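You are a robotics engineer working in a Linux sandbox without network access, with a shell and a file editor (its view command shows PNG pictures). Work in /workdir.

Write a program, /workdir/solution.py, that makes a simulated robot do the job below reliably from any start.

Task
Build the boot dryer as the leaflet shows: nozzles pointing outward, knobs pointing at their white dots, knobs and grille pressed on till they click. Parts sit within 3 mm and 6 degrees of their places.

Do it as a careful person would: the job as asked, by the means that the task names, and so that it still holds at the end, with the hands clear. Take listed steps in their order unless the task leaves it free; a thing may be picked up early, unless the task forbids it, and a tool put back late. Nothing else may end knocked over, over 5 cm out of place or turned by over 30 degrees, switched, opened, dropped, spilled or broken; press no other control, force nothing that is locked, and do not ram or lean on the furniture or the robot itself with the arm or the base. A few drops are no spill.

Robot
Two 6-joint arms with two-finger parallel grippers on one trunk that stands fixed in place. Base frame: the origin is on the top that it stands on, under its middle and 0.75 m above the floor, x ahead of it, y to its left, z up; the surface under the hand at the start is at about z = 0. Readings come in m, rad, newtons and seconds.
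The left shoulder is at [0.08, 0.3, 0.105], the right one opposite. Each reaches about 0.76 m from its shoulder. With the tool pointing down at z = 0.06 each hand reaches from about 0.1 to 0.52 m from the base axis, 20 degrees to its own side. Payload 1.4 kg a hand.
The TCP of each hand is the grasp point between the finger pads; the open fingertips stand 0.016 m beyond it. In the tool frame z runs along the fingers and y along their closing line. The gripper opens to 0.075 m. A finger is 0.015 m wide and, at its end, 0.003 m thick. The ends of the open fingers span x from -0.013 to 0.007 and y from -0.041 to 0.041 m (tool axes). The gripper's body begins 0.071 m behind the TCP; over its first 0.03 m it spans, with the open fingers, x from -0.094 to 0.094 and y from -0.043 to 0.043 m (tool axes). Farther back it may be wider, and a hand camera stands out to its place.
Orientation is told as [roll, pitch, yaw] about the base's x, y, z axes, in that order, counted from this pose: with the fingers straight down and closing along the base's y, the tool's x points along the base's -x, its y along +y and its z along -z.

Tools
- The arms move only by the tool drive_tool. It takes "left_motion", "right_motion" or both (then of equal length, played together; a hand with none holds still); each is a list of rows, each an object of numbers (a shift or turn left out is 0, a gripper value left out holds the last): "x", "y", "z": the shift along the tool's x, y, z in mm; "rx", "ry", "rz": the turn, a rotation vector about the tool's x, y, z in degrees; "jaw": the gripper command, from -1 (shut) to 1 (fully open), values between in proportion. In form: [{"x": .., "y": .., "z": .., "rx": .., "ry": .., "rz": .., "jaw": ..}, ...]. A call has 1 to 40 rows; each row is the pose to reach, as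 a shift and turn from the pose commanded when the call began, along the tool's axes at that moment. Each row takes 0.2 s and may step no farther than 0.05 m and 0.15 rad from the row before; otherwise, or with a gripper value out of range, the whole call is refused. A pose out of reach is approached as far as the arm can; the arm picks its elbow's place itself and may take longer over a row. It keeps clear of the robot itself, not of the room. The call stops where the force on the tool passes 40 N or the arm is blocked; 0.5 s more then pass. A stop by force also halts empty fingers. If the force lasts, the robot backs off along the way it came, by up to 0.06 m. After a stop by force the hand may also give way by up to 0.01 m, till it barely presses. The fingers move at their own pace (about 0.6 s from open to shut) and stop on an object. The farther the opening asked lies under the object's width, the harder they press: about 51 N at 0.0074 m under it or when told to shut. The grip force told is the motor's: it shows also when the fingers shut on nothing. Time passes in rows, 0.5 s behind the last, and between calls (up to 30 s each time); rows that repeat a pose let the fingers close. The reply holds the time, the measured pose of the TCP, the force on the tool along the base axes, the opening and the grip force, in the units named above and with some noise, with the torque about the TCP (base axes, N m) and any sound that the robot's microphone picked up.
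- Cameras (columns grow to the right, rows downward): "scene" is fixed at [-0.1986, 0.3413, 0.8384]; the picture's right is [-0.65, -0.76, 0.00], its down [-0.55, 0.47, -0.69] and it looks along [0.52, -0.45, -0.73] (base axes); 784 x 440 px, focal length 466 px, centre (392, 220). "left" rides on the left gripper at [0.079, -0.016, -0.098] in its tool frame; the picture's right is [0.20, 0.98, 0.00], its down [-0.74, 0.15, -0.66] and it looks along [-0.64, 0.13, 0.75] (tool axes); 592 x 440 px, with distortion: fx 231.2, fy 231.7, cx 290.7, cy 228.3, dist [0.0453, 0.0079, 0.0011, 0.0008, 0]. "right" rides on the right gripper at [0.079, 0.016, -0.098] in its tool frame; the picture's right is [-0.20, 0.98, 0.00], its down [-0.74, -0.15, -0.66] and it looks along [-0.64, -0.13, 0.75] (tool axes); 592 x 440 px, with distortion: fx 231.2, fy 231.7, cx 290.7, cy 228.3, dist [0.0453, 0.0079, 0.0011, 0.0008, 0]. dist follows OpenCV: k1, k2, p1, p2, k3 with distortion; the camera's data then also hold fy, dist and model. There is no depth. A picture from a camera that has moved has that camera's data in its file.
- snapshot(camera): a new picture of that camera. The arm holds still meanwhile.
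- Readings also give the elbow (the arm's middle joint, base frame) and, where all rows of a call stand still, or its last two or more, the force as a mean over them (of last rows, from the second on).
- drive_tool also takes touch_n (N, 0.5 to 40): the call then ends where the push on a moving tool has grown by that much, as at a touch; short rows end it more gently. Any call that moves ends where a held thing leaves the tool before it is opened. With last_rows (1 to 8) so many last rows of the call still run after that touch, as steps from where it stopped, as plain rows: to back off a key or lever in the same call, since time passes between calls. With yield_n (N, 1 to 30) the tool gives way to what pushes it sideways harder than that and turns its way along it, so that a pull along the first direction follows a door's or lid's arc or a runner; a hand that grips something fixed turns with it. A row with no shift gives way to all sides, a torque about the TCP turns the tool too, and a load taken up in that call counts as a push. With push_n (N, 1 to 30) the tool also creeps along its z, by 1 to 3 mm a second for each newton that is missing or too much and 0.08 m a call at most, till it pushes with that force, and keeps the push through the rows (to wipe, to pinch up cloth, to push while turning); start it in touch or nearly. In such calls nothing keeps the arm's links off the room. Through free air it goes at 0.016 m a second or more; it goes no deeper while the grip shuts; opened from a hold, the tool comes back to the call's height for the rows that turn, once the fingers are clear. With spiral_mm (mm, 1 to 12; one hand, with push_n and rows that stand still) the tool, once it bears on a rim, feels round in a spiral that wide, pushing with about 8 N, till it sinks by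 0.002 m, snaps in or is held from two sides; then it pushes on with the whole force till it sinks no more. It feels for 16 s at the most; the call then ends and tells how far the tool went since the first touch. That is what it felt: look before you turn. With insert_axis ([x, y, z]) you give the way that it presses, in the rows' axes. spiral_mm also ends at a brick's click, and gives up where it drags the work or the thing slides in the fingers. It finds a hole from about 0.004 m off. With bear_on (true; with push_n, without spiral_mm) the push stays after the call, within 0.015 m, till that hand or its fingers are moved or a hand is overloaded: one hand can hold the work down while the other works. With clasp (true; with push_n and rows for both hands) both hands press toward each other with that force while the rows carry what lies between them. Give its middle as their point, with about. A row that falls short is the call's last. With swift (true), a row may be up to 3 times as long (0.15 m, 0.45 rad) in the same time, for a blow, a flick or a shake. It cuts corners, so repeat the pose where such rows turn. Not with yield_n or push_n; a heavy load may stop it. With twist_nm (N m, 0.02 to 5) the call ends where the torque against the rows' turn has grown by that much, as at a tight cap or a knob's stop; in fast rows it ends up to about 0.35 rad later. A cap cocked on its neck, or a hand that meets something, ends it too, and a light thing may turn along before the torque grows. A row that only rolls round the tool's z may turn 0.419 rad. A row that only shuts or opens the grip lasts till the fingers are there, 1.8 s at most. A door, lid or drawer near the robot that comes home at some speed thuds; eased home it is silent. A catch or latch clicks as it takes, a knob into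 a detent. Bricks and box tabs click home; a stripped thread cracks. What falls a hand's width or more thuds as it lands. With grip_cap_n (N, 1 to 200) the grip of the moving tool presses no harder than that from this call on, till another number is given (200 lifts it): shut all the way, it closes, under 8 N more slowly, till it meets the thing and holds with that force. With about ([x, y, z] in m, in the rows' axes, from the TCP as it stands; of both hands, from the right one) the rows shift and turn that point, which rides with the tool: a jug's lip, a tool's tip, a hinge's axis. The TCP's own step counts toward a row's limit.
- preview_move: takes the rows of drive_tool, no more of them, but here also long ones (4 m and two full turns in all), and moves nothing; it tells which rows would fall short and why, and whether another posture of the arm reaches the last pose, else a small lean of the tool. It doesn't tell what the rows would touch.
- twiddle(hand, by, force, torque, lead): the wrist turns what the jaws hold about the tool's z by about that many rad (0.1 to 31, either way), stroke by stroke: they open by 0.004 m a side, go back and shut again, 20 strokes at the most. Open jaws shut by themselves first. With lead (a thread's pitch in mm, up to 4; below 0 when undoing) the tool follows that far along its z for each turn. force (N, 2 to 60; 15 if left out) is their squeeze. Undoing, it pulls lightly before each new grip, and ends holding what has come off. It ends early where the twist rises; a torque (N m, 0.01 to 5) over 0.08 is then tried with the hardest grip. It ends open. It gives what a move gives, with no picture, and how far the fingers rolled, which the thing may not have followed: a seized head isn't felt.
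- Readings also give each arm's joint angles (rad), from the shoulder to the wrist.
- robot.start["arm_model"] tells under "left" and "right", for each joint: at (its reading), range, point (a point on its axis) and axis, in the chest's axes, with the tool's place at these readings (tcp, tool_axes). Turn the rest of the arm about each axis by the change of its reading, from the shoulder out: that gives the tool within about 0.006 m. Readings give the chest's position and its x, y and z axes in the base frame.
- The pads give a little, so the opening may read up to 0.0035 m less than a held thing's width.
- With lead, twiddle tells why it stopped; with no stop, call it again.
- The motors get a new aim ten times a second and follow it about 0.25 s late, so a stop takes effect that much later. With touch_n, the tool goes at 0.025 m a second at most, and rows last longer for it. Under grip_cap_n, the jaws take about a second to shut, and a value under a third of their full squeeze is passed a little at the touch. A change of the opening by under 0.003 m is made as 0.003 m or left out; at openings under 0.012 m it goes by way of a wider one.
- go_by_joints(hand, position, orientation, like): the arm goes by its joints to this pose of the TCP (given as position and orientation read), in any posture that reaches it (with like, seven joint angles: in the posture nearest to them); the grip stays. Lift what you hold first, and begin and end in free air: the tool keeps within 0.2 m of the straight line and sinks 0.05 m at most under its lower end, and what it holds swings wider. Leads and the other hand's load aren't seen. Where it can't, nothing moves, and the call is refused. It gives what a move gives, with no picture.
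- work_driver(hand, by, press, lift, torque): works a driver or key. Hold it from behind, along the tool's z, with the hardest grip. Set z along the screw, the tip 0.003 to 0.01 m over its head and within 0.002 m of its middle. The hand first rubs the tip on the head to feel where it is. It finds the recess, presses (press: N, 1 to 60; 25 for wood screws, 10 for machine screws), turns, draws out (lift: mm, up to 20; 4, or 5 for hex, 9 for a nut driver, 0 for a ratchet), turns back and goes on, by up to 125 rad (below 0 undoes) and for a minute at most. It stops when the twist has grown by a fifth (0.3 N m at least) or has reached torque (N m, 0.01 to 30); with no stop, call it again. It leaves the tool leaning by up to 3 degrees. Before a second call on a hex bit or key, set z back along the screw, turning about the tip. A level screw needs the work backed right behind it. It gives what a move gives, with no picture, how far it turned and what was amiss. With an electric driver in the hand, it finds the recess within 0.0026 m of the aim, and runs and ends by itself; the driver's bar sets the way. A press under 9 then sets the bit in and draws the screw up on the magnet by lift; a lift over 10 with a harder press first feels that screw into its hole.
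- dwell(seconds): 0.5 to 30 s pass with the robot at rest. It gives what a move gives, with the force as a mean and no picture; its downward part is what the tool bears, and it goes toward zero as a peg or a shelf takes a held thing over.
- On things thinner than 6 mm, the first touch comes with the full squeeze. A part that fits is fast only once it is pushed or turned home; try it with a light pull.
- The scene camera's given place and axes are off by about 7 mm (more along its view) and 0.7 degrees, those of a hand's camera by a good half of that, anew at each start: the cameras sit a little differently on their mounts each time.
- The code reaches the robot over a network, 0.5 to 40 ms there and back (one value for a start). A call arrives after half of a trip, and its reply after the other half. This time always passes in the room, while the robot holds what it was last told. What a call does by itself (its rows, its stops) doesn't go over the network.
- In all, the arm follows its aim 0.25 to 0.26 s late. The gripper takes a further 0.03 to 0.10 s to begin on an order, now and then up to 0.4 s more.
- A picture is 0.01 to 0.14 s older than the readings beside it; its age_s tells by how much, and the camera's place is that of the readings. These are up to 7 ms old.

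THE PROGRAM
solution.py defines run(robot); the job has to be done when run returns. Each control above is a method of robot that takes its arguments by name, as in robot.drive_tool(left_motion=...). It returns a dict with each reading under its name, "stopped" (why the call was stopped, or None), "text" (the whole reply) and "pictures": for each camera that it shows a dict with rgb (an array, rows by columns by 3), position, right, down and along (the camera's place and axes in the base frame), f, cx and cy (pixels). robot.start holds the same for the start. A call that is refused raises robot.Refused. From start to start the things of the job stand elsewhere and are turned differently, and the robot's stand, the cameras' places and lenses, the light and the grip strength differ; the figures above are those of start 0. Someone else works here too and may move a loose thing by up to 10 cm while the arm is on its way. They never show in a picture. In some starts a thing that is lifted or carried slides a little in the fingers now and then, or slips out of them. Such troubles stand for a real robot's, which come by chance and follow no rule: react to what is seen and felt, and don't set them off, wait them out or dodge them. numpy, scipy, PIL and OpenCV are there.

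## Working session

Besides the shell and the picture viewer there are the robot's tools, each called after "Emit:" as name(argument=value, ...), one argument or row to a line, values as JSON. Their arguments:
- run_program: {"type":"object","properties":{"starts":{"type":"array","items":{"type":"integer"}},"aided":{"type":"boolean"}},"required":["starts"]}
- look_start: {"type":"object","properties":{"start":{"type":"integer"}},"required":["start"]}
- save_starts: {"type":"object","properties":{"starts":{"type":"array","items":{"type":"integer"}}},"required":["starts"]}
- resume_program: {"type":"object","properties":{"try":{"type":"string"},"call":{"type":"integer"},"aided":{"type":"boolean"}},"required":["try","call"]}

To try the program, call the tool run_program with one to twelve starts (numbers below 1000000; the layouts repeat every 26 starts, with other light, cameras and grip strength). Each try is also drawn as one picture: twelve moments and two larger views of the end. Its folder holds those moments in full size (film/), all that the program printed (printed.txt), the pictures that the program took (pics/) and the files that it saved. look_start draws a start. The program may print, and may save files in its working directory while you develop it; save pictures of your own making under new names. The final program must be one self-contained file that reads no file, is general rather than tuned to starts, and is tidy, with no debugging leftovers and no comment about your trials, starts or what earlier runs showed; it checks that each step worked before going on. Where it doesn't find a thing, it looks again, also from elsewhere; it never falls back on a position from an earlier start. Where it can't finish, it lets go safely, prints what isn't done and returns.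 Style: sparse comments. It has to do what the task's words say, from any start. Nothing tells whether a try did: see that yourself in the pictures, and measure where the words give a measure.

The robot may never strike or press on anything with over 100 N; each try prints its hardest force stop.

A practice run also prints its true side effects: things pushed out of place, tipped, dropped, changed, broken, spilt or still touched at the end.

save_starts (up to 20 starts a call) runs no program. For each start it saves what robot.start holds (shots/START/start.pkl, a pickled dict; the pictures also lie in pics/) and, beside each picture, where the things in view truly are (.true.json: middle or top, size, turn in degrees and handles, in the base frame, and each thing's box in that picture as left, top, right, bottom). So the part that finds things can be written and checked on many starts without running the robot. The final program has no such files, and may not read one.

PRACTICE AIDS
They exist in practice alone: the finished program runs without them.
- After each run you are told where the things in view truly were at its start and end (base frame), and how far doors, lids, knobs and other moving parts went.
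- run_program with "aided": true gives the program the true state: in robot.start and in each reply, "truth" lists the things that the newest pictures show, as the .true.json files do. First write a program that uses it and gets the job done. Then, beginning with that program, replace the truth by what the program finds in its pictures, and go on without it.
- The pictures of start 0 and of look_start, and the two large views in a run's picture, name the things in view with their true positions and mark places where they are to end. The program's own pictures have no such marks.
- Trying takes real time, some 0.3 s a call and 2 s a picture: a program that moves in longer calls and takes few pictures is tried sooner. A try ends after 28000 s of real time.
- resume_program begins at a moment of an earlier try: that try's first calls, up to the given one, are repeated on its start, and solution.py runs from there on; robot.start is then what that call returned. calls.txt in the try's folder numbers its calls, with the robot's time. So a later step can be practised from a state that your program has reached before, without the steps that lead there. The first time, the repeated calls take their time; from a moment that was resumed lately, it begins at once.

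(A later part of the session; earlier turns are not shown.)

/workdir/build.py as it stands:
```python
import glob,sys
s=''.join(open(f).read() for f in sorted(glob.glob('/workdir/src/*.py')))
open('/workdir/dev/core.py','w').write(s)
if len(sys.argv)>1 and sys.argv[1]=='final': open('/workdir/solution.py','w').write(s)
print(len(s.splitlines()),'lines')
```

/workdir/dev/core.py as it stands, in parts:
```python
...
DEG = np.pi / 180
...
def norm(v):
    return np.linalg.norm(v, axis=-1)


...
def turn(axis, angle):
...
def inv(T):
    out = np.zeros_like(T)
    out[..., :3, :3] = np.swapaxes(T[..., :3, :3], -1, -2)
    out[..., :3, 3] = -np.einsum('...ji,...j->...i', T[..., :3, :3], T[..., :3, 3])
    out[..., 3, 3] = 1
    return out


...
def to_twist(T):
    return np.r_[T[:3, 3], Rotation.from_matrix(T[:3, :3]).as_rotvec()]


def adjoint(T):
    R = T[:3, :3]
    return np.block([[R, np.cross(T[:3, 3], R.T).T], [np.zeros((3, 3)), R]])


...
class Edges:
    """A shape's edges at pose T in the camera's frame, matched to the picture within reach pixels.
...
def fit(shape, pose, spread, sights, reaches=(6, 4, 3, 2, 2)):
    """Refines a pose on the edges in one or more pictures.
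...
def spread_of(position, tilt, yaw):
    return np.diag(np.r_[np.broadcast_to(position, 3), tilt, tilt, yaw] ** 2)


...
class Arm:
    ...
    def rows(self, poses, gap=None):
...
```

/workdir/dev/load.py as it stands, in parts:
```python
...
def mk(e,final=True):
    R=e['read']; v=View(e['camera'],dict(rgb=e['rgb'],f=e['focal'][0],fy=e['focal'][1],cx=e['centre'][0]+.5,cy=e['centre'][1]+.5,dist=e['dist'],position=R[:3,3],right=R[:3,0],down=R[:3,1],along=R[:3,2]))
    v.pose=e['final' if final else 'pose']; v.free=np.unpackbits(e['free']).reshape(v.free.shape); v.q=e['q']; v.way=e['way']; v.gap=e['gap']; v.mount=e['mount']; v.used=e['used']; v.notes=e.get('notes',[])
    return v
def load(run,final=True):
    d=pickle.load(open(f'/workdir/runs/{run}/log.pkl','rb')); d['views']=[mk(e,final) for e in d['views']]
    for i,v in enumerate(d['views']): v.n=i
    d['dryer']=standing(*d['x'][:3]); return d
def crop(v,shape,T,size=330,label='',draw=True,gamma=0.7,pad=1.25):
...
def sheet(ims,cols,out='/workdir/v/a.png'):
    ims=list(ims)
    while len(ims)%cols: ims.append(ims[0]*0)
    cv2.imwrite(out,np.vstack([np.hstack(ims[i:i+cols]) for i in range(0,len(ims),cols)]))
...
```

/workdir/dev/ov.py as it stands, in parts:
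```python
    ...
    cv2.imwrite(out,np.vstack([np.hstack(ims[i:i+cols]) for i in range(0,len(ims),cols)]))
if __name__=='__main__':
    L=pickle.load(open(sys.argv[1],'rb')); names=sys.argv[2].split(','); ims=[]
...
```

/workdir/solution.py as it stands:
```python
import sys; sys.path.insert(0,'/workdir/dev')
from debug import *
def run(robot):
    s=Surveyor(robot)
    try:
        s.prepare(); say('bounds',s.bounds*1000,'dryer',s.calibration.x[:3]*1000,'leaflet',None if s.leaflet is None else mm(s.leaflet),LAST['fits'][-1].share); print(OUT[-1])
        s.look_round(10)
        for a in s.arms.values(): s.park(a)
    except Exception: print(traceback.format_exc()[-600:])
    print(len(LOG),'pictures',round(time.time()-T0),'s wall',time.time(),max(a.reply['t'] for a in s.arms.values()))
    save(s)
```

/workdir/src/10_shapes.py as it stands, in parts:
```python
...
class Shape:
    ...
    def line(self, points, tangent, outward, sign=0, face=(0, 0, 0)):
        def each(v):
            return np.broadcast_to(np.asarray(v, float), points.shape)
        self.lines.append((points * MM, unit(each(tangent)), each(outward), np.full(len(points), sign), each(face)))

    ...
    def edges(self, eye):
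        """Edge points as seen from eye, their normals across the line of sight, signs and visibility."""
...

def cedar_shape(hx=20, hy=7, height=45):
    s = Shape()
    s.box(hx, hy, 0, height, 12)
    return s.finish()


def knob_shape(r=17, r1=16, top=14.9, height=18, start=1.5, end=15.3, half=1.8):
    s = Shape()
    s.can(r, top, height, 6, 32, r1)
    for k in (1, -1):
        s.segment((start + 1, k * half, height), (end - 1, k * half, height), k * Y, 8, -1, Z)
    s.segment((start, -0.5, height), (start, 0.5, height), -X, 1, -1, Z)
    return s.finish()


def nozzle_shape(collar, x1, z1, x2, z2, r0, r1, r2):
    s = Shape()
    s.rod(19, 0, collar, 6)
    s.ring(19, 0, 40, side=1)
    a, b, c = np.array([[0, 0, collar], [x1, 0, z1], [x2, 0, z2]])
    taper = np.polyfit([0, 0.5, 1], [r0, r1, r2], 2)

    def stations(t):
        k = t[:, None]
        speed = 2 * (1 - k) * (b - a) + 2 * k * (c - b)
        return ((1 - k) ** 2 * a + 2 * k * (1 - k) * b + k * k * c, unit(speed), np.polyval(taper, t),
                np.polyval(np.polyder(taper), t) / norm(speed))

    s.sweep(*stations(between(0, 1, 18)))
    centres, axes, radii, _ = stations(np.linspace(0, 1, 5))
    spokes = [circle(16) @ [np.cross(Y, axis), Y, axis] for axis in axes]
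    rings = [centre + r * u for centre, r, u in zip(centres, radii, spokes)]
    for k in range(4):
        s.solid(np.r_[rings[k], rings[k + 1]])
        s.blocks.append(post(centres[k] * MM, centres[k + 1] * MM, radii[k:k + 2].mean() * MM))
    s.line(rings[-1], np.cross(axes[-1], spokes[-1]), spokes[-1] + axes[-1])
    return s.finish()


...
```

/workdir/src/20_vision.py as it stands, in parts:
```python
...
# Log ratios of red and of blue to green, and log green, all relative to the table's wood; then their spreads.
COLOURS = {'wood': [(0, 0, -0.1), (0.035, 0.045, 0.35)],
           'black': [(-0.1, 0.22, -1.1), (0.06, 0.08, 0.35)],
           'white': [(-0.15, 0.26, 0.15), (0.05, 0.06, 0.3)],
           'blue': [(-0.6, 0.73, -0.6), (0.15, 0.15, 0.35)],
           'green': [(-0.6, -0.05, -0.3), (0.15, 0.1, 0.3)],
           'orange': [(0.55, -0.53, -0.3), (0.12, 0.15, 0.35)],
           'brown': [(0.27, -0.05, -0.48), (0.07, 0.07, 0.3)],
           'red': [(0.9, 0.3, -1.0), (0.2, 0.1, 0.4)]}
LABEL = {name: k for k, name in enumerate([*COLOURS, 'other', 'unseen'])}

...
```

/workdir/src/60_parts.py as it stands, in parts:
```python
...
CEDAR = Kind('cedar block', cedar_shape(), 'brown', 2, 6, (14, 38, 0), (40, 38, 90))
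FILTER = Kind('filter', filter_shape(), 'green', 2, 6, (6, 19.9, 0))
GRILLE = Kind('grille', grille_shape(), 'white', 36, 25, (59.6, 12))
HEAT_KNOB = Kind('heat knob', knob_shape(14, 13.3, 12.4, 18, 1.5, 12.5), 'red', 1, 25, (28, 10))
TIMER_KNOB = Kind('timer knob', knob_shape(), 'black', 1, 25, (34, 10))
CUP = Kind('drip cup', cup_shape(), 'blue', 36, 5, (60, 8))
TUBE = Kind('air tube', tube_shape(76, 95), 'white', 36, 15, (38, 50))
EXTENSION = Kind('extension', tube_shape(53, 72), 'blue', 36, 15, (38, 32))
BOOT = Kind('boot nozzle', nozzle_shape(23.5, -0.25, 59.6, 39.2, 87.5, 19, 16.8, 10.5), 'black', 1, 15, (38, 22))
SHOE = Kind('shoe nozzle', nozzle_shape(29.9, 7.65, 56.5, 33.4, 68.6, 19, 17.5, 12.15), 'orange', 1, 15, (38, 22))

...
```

View /workdir/v/a.png

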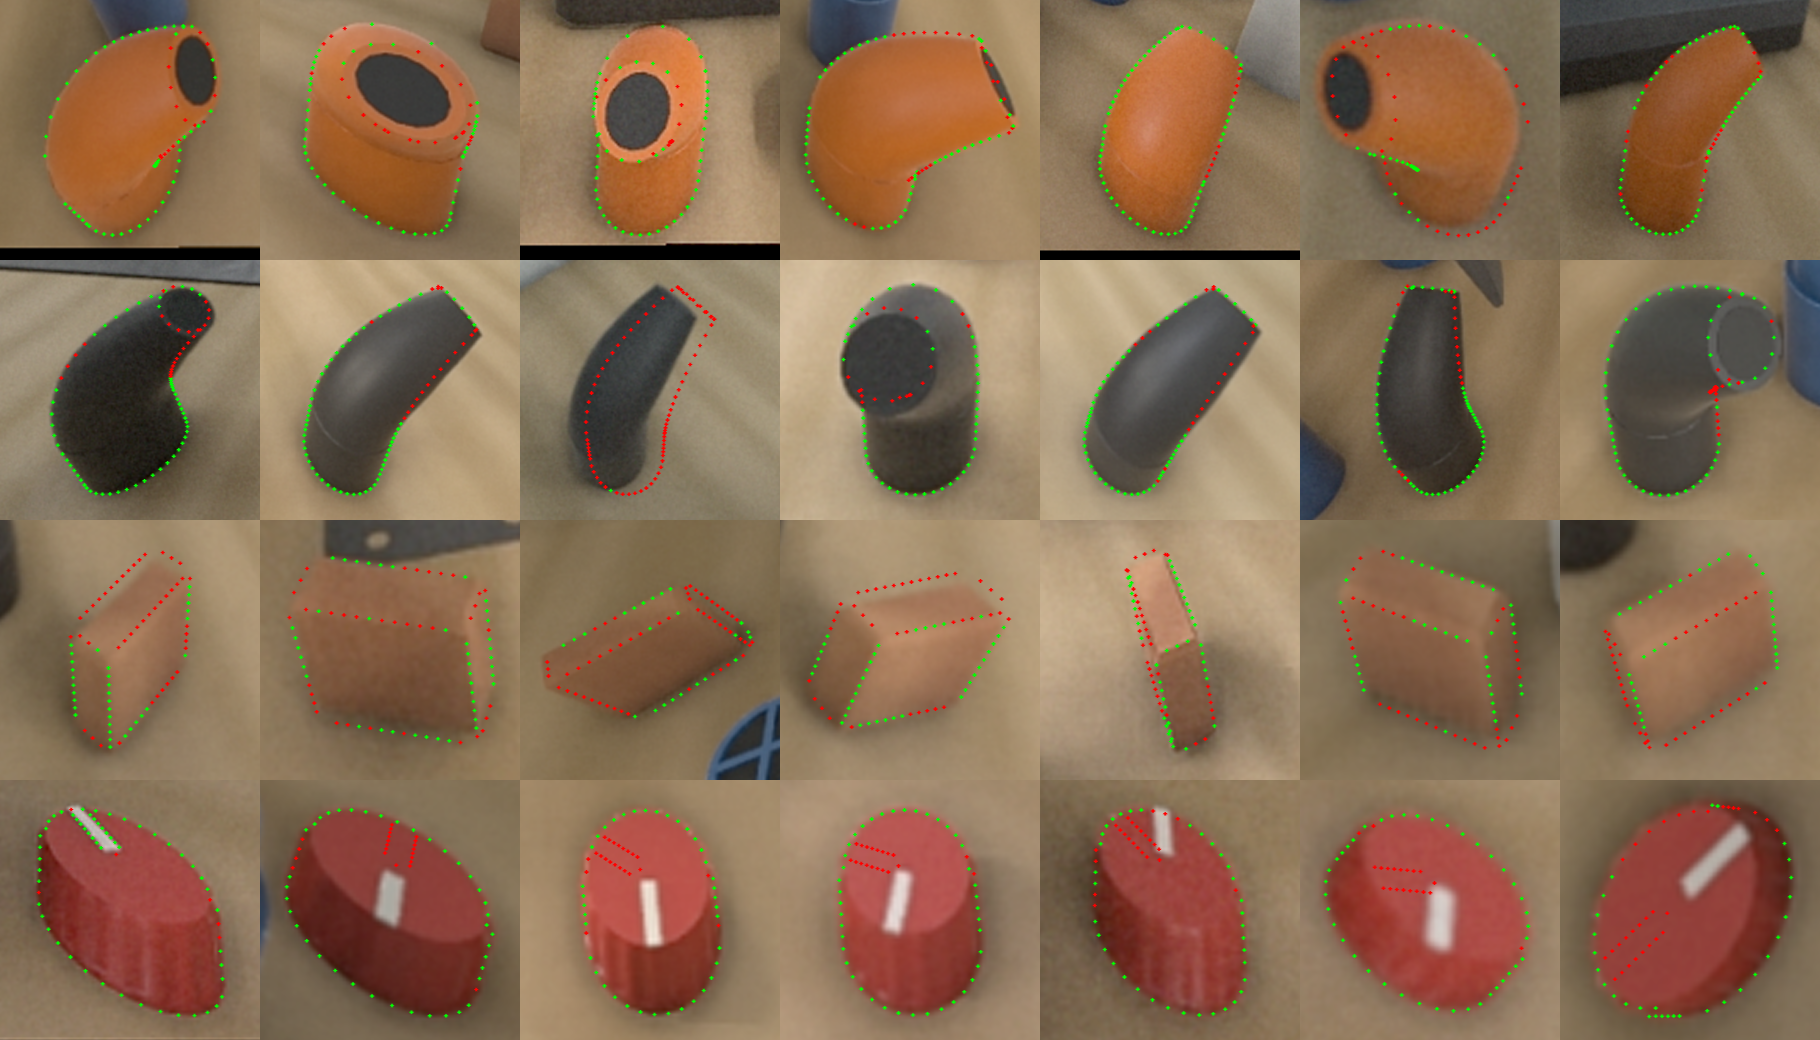

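```bash
cd /workdir; python3 - <<'E'
s=open('src/10_shapes.py').read()
s=s.replace("def nozzle_shape(collar, x1, z1, x2, z2, r0, r1, r2):","def nozzle_shape(collar, x1, z1, x2, z2, r0, r1, r2, mouth=0):")
s=s.replace('''    s.line(rings[-1], np.cross(axes[-1], spokes[-1]), spokes[-1] + axes[-1])
''','''    out, tangent = spokes[-1], np.cross(axes[-1], spokes[-1])
    s.line(rings[-1], tangent, out + axes[-1])
    if mouth:
        s.line(centres[-1] + mouth * out, tangent, out, 1, axes[-1])
''')
open('src/10_shapes.py','w').write(s)
E
python3 build.py; cat > dev/ba2.py <<'E'
from load import *
def ba(maker,p,data,free,its=7,sd=3.0,spread=None):
    p=np.array(p,float); p0=p.copy(); Ts=[T for _,T in data]; S=spread if spread is not None else spread_of([.004,.004,.0012],.004,.05)
    for it in range(its):
        sh=maker(*p); ds=[maker(*(p+0.05*np.eye(len(p))[k])) for k in free]
        A=np.eye(len(free))/sd**2; b=(p0-p)[free]/sd**2; shares=[]; reach=(4,3,3,2,2,2,2,2,2,2)[it]
        for n,(v,T0) in enumerate(data):
            f=fit(sh,T0 if it<3 else Ts[n],S,[(v,np.eye(4),())],(8,6,4,3,2) if it<3 else (3,2)); T=Ts[n]=f.pose; shares.append(f.share)
            if f.share<0.25: continue
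            e=Edges(v,sh,T,reach); eye=inv(T)[:3,3]; P,N,_,_=sh.edges(eye); P,N=P[e.index],N[e.index]; scale=norm(e.rows[:,:3])
            Jp=np.array([((d.edges(eye)[0][e.index]-P)*N).sum(1)*scale/0.05 for d in ds]).T
            Jx=e.rows@adjoint(T); w=e.weight/(1+(e.offset/(0.4*reach))**2)**2
            Hx=Jx.T@(Jx*w[:,None])+np.linalg.inv(S); Hpx=Jp.T@(Jx*w[:,None]); K=Hpx@np.linalg.inv(Hx)
            A+=Jp.T@(Jp*w[:,None])-K@Hpx.T; b+=Jp.T@(w*e.offset)-K@(Jx.T@(w*e.offset)-np.linalg.inv(S)@to_twist(inv(T0)@T))
        p[free]+=np.linalg.solve(A,b)
    print(maker.__name__,np.round(p,2).tolist(),'share',np.median(shares).round(2),'sd',np.sqrt(np.diag(np.linalg.inv(A))).round(2).tolist())
    return p,Ts
def data(n,sh=None):
    out=[(mk(e),T) for e,T in pickle.load(open(f'/workdir/v/sel_{n}.pkl','rb'))]
    if sh: out=[(v,max((fit(sh,T@turn(2,a),spread_of([.003,.003,.001],.003,.2),[(v,np.eye(4),())]) for a in np.arange(24)*15*DEG),key=lambda f:f.hits).pose) for v,T in out]
    return out
if __name__=='__main__':
    ims=[]
    for n,maker,p,free,y in (('shoe',nozzle_shape,[26,3,52,33.4,68.6,19,17.5,13,10],range(9),0),('boot',nozzle_shape,[25,0,59.6,38,86,19,17.5,12.5],range(8),0),
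        ('cedar',cedar_shape,[19.6,6.6,44.5],range(3),0),('heat',knob_shape,[14,13.3,12.4,18,1.5,12.5,1.5],[0,1,2,3,4,6],1),('timer',knob_shape,[17,16,14.9,18,1.5,15.3,1.8],[0,1,2,3,4,6],1)):
        D=data(n,maker(*p) if y else None); p,Ts=ba(maker,p,D,list(free),9)
        ims+=[crop(v,maker(*p),T,230) for (v,_),T in list(zip(D,Ts))[:8]]
    sheet(ims,8)
E
cd dev; python3 ba2.py
```

```text
1563 lines
nozzle_shape [31.86, 4.98, 51.78, 34.25, 70.1, 18.1, 17.92, 11.54, 8.81] share 0.58 sd [1.21, 1.47, 0.98, 0.1, 0.17, 0.22, 0.15, 0.05, 0.05]
nozzle_shape [26.79, 1.01, 58.15, 40.13, 85.55, 17.86, 17.78, 11.57] share 0.74 sd [2.31, 1.58, 1.13, 0.12, 0.16, 0.25, 0.13, 0.06]
cedar_shape [19.87, 6.91, 44.39] share 0.37 sd [0.09, 0.07, 0.2]
knob_shape [14.36, 13.57, 12.62, 17.79, 1.47, 12.5, 1.58] share 0.72 sd [0.07, 0.09, 0.08, 0.15, 0.25, 0.04]
knob_shape [16.93, 16.19, 14.99, 17.9, 1.64, 15.3, 1.75] share 0.82 sd [0.07, 0.08, 0.08, 0.14, 0.19, 0.05]
```

View /workdir/v/a.png

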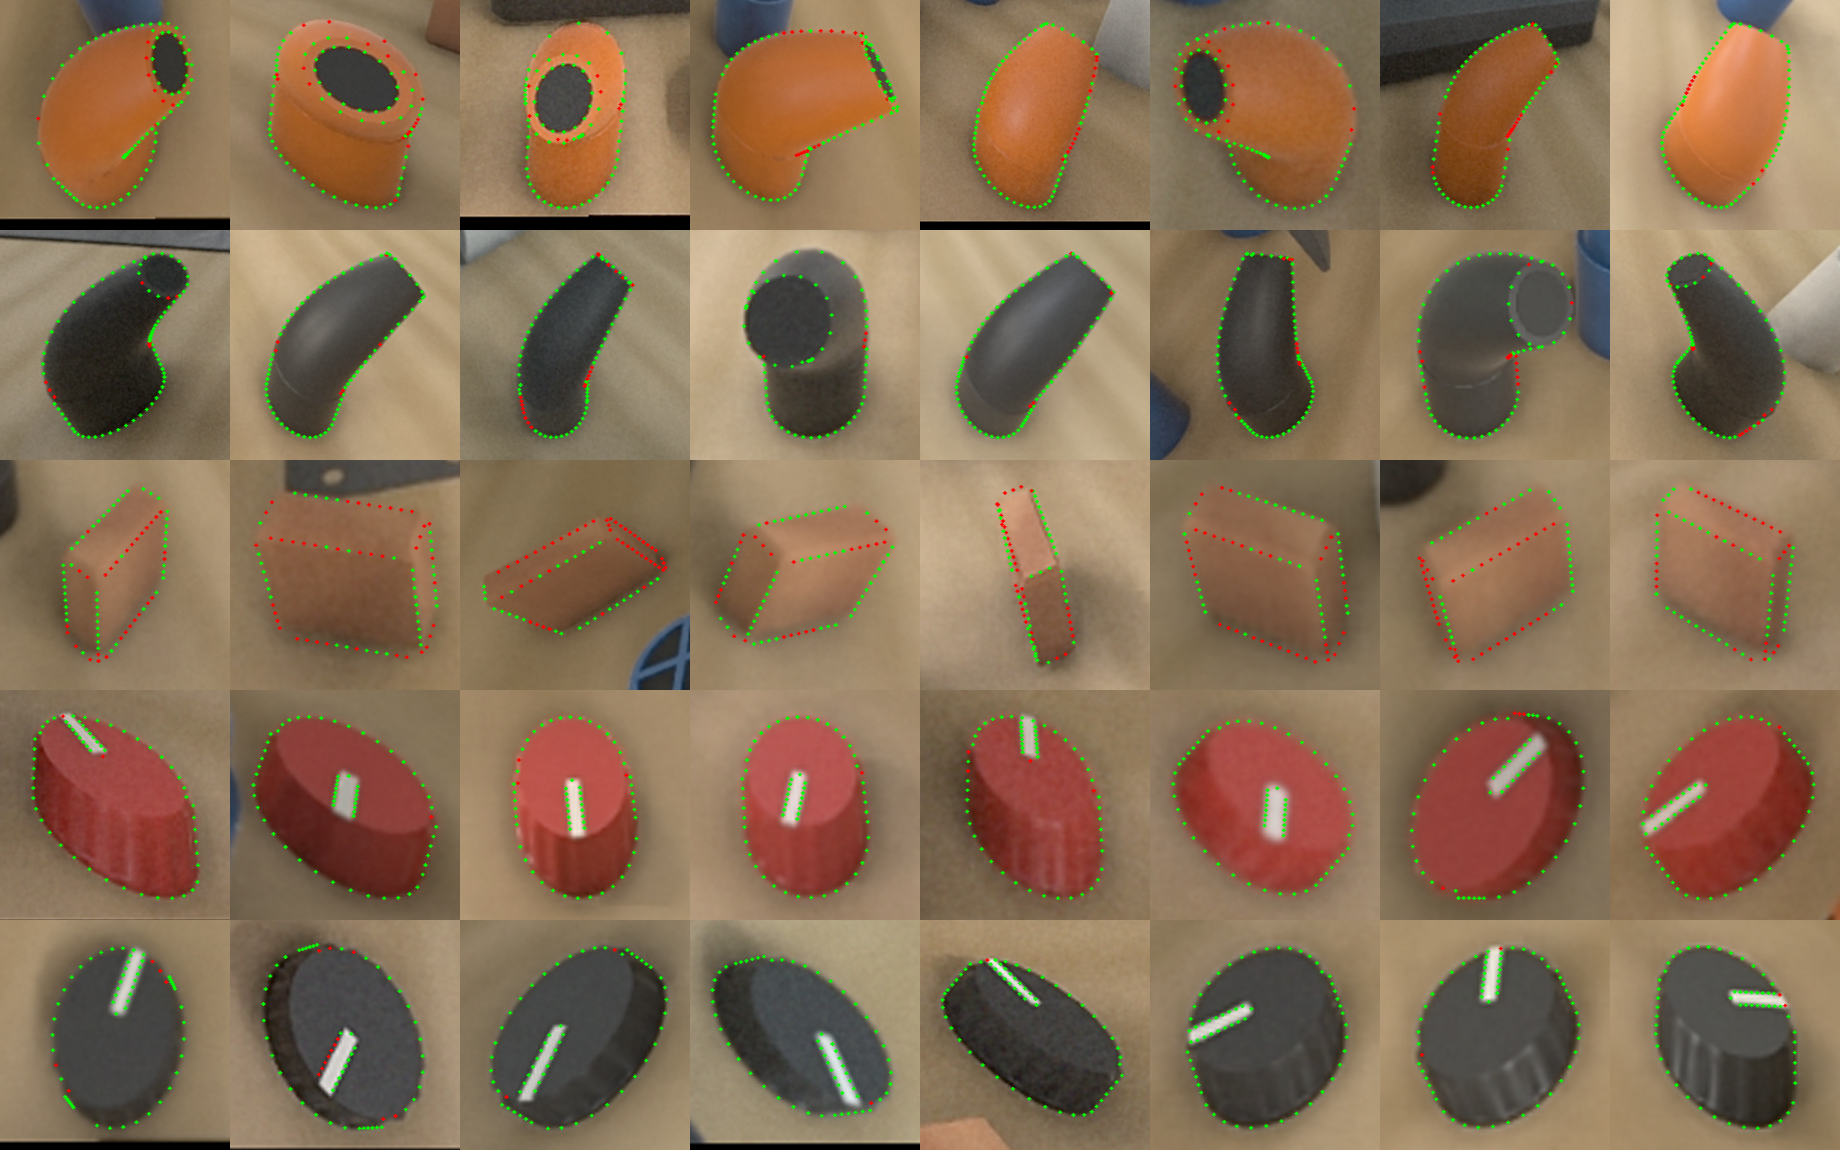

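```bash
cd /workdir; python3 - <<'E'
s=open('src/60_parts.py').read()
s=s.replace("nozzle_shape(23.5, -0.25, 59.6, 39.2, 87.5, 19, 16.8, 10.5)","nozzle_shape(26.8, 1, 58.2, 40.1, 85.6, 17.9, 17.8, 11.6)")
s=s.replace("nozzle_shape(29.9, 7.65, 56.5, 33.4, 68.6, 19, 17.5, 12.15)","nozzle_shape(31.9, 5, 51.8, 34.3, 70.1, 18.1, 17.9, 11.5, 8.8)")
s=s.replace("knob_shape(14, 13.3, 12.4, 18, 1.5, 12.5), 'red', 1, 25, (28, 10)","knob_shape(14.4, 13.6, 12.6, 17.9, 1.5, 12.8, 1.6), 'red', 1, 25, (28.8, 10)")
open('src/60_parts.py','w').write(s)
s=open('src/10_shapes.py').read()
s=s.replace("def cedar_shape(hx=20, hy=7, height=45)","def cedar_shape(hx=19.8, hy=6.8, height=44.6)").replace("r=17, r1=16, top=14.9, height=18, start=1.5, end=15.3, half=1.8","r=16.9, r1=16.2, top=15, height=17.9, start=1.6, end=15.3, half=1.75")
open('src/10_shapes.py','w').write(s)
s=open('src/20_vision.py').read()
a=s.index("COLOURS = "); b=s.index("LABEL = ")
s=s[:a]+'''COLOURS = {'wood': [(0, 0, -0.1), (0.035, 0.045, 0.35)],
           'black': [(-0.15, 0.27, -0.95), (0.06, 0.07, 0.35)],
           'white': [(-0.17, 0.27, 0.15), (0.045, 0.05, 0.3)],
           'blue': [(-0.5, 0.68, -0.75), (0.17, 0.13, 0.4)],
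           'green': [(-0.62, -0.05, -0.3), (0.16, 0.1, 0.3)],
           'orange': [(0.54, -0.46, -0.47), (0.08, 0.22, 0.35)],
           'brown': [(0.25, -0.06, -0.54), (0.05, 0.045, 0.3)],
           'red': [(0.8, 0.19, -0.85), (0.2, 0.08, 0.4)]}
'''+s[b:]
open('src/20_vision.py','w').write(s)
E
python3 build.py; cd dev; python3 - <<'E'
from ba2 import *
for n,k in (('cedar',CEDAR),('shoe',SHOE),('boot',BOOT),('air',TUBE),('drip',CUP),('heat',HEAT_KNOB),('filter',FILTER)):
    D=data(n); s=n
    for g in (1,2,3):
        out=[]
        for v,T in D:
            im=cv2.GaussianBlur(v.rgb.astype('f'),(0,0),0.7); m=im.mean(2,keepdims=True); v.image=m+g*(im-m)
            f=fit(k.shape,T,spread_of([.004,.004,.0012],.004,.2),[(v,np.eye(4),())],(8,6,4,3,2,2)); out.append([f.share,abs(mm(inv(T)@f.pose)[5])])
        s+=f' | {g}: {np.median(out,0)[0]:.2f} yaw {np.percentile(np.array(out)[:,1],[50,85])}'
    print(s)
E
```

```text
1563 lines
cedar | 1: 0.36 yaw [1.2 3.4] | 2: 0.42 yaw [1.1 2.2] | 3: 0.47 yaw [0.8 2.9]
shoe | 1: 0.58 yaw [0.5 1.3] | 2: 0.69 yaw [0.7 1.4] | 3: 0.72 yaw [0.7 1.4]
boot | 1: 0.73 yaw [0.6 1.3] | 2: 0.75 yaw [0.6 1.3] | 3: 0.76 yaw [0.6 1.3]
air | 1: 0.70 yaw [0. 0.] | 2: 0.73 yaw [0. 0.] | 3: 0.75 yaw [0. 0.]
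drip | 1: 0.74 yaw [0. 0.] | 2: 0.82 yaw [0. 0.] | 3: 0.84 yaw [0. 0.]
heat | 1: 0.51 yaw [0.1 2.5] | 2: 0.57 yaw [0.1 2.6] | 3: 0.60 yaw [0.1 2.8]
filter | 1: 0.66 yaw [0.5 1.5] | 2: 0.70 yaw [0.6 1.4] | 3: 0.74 yaw [0.5 1.3]
```

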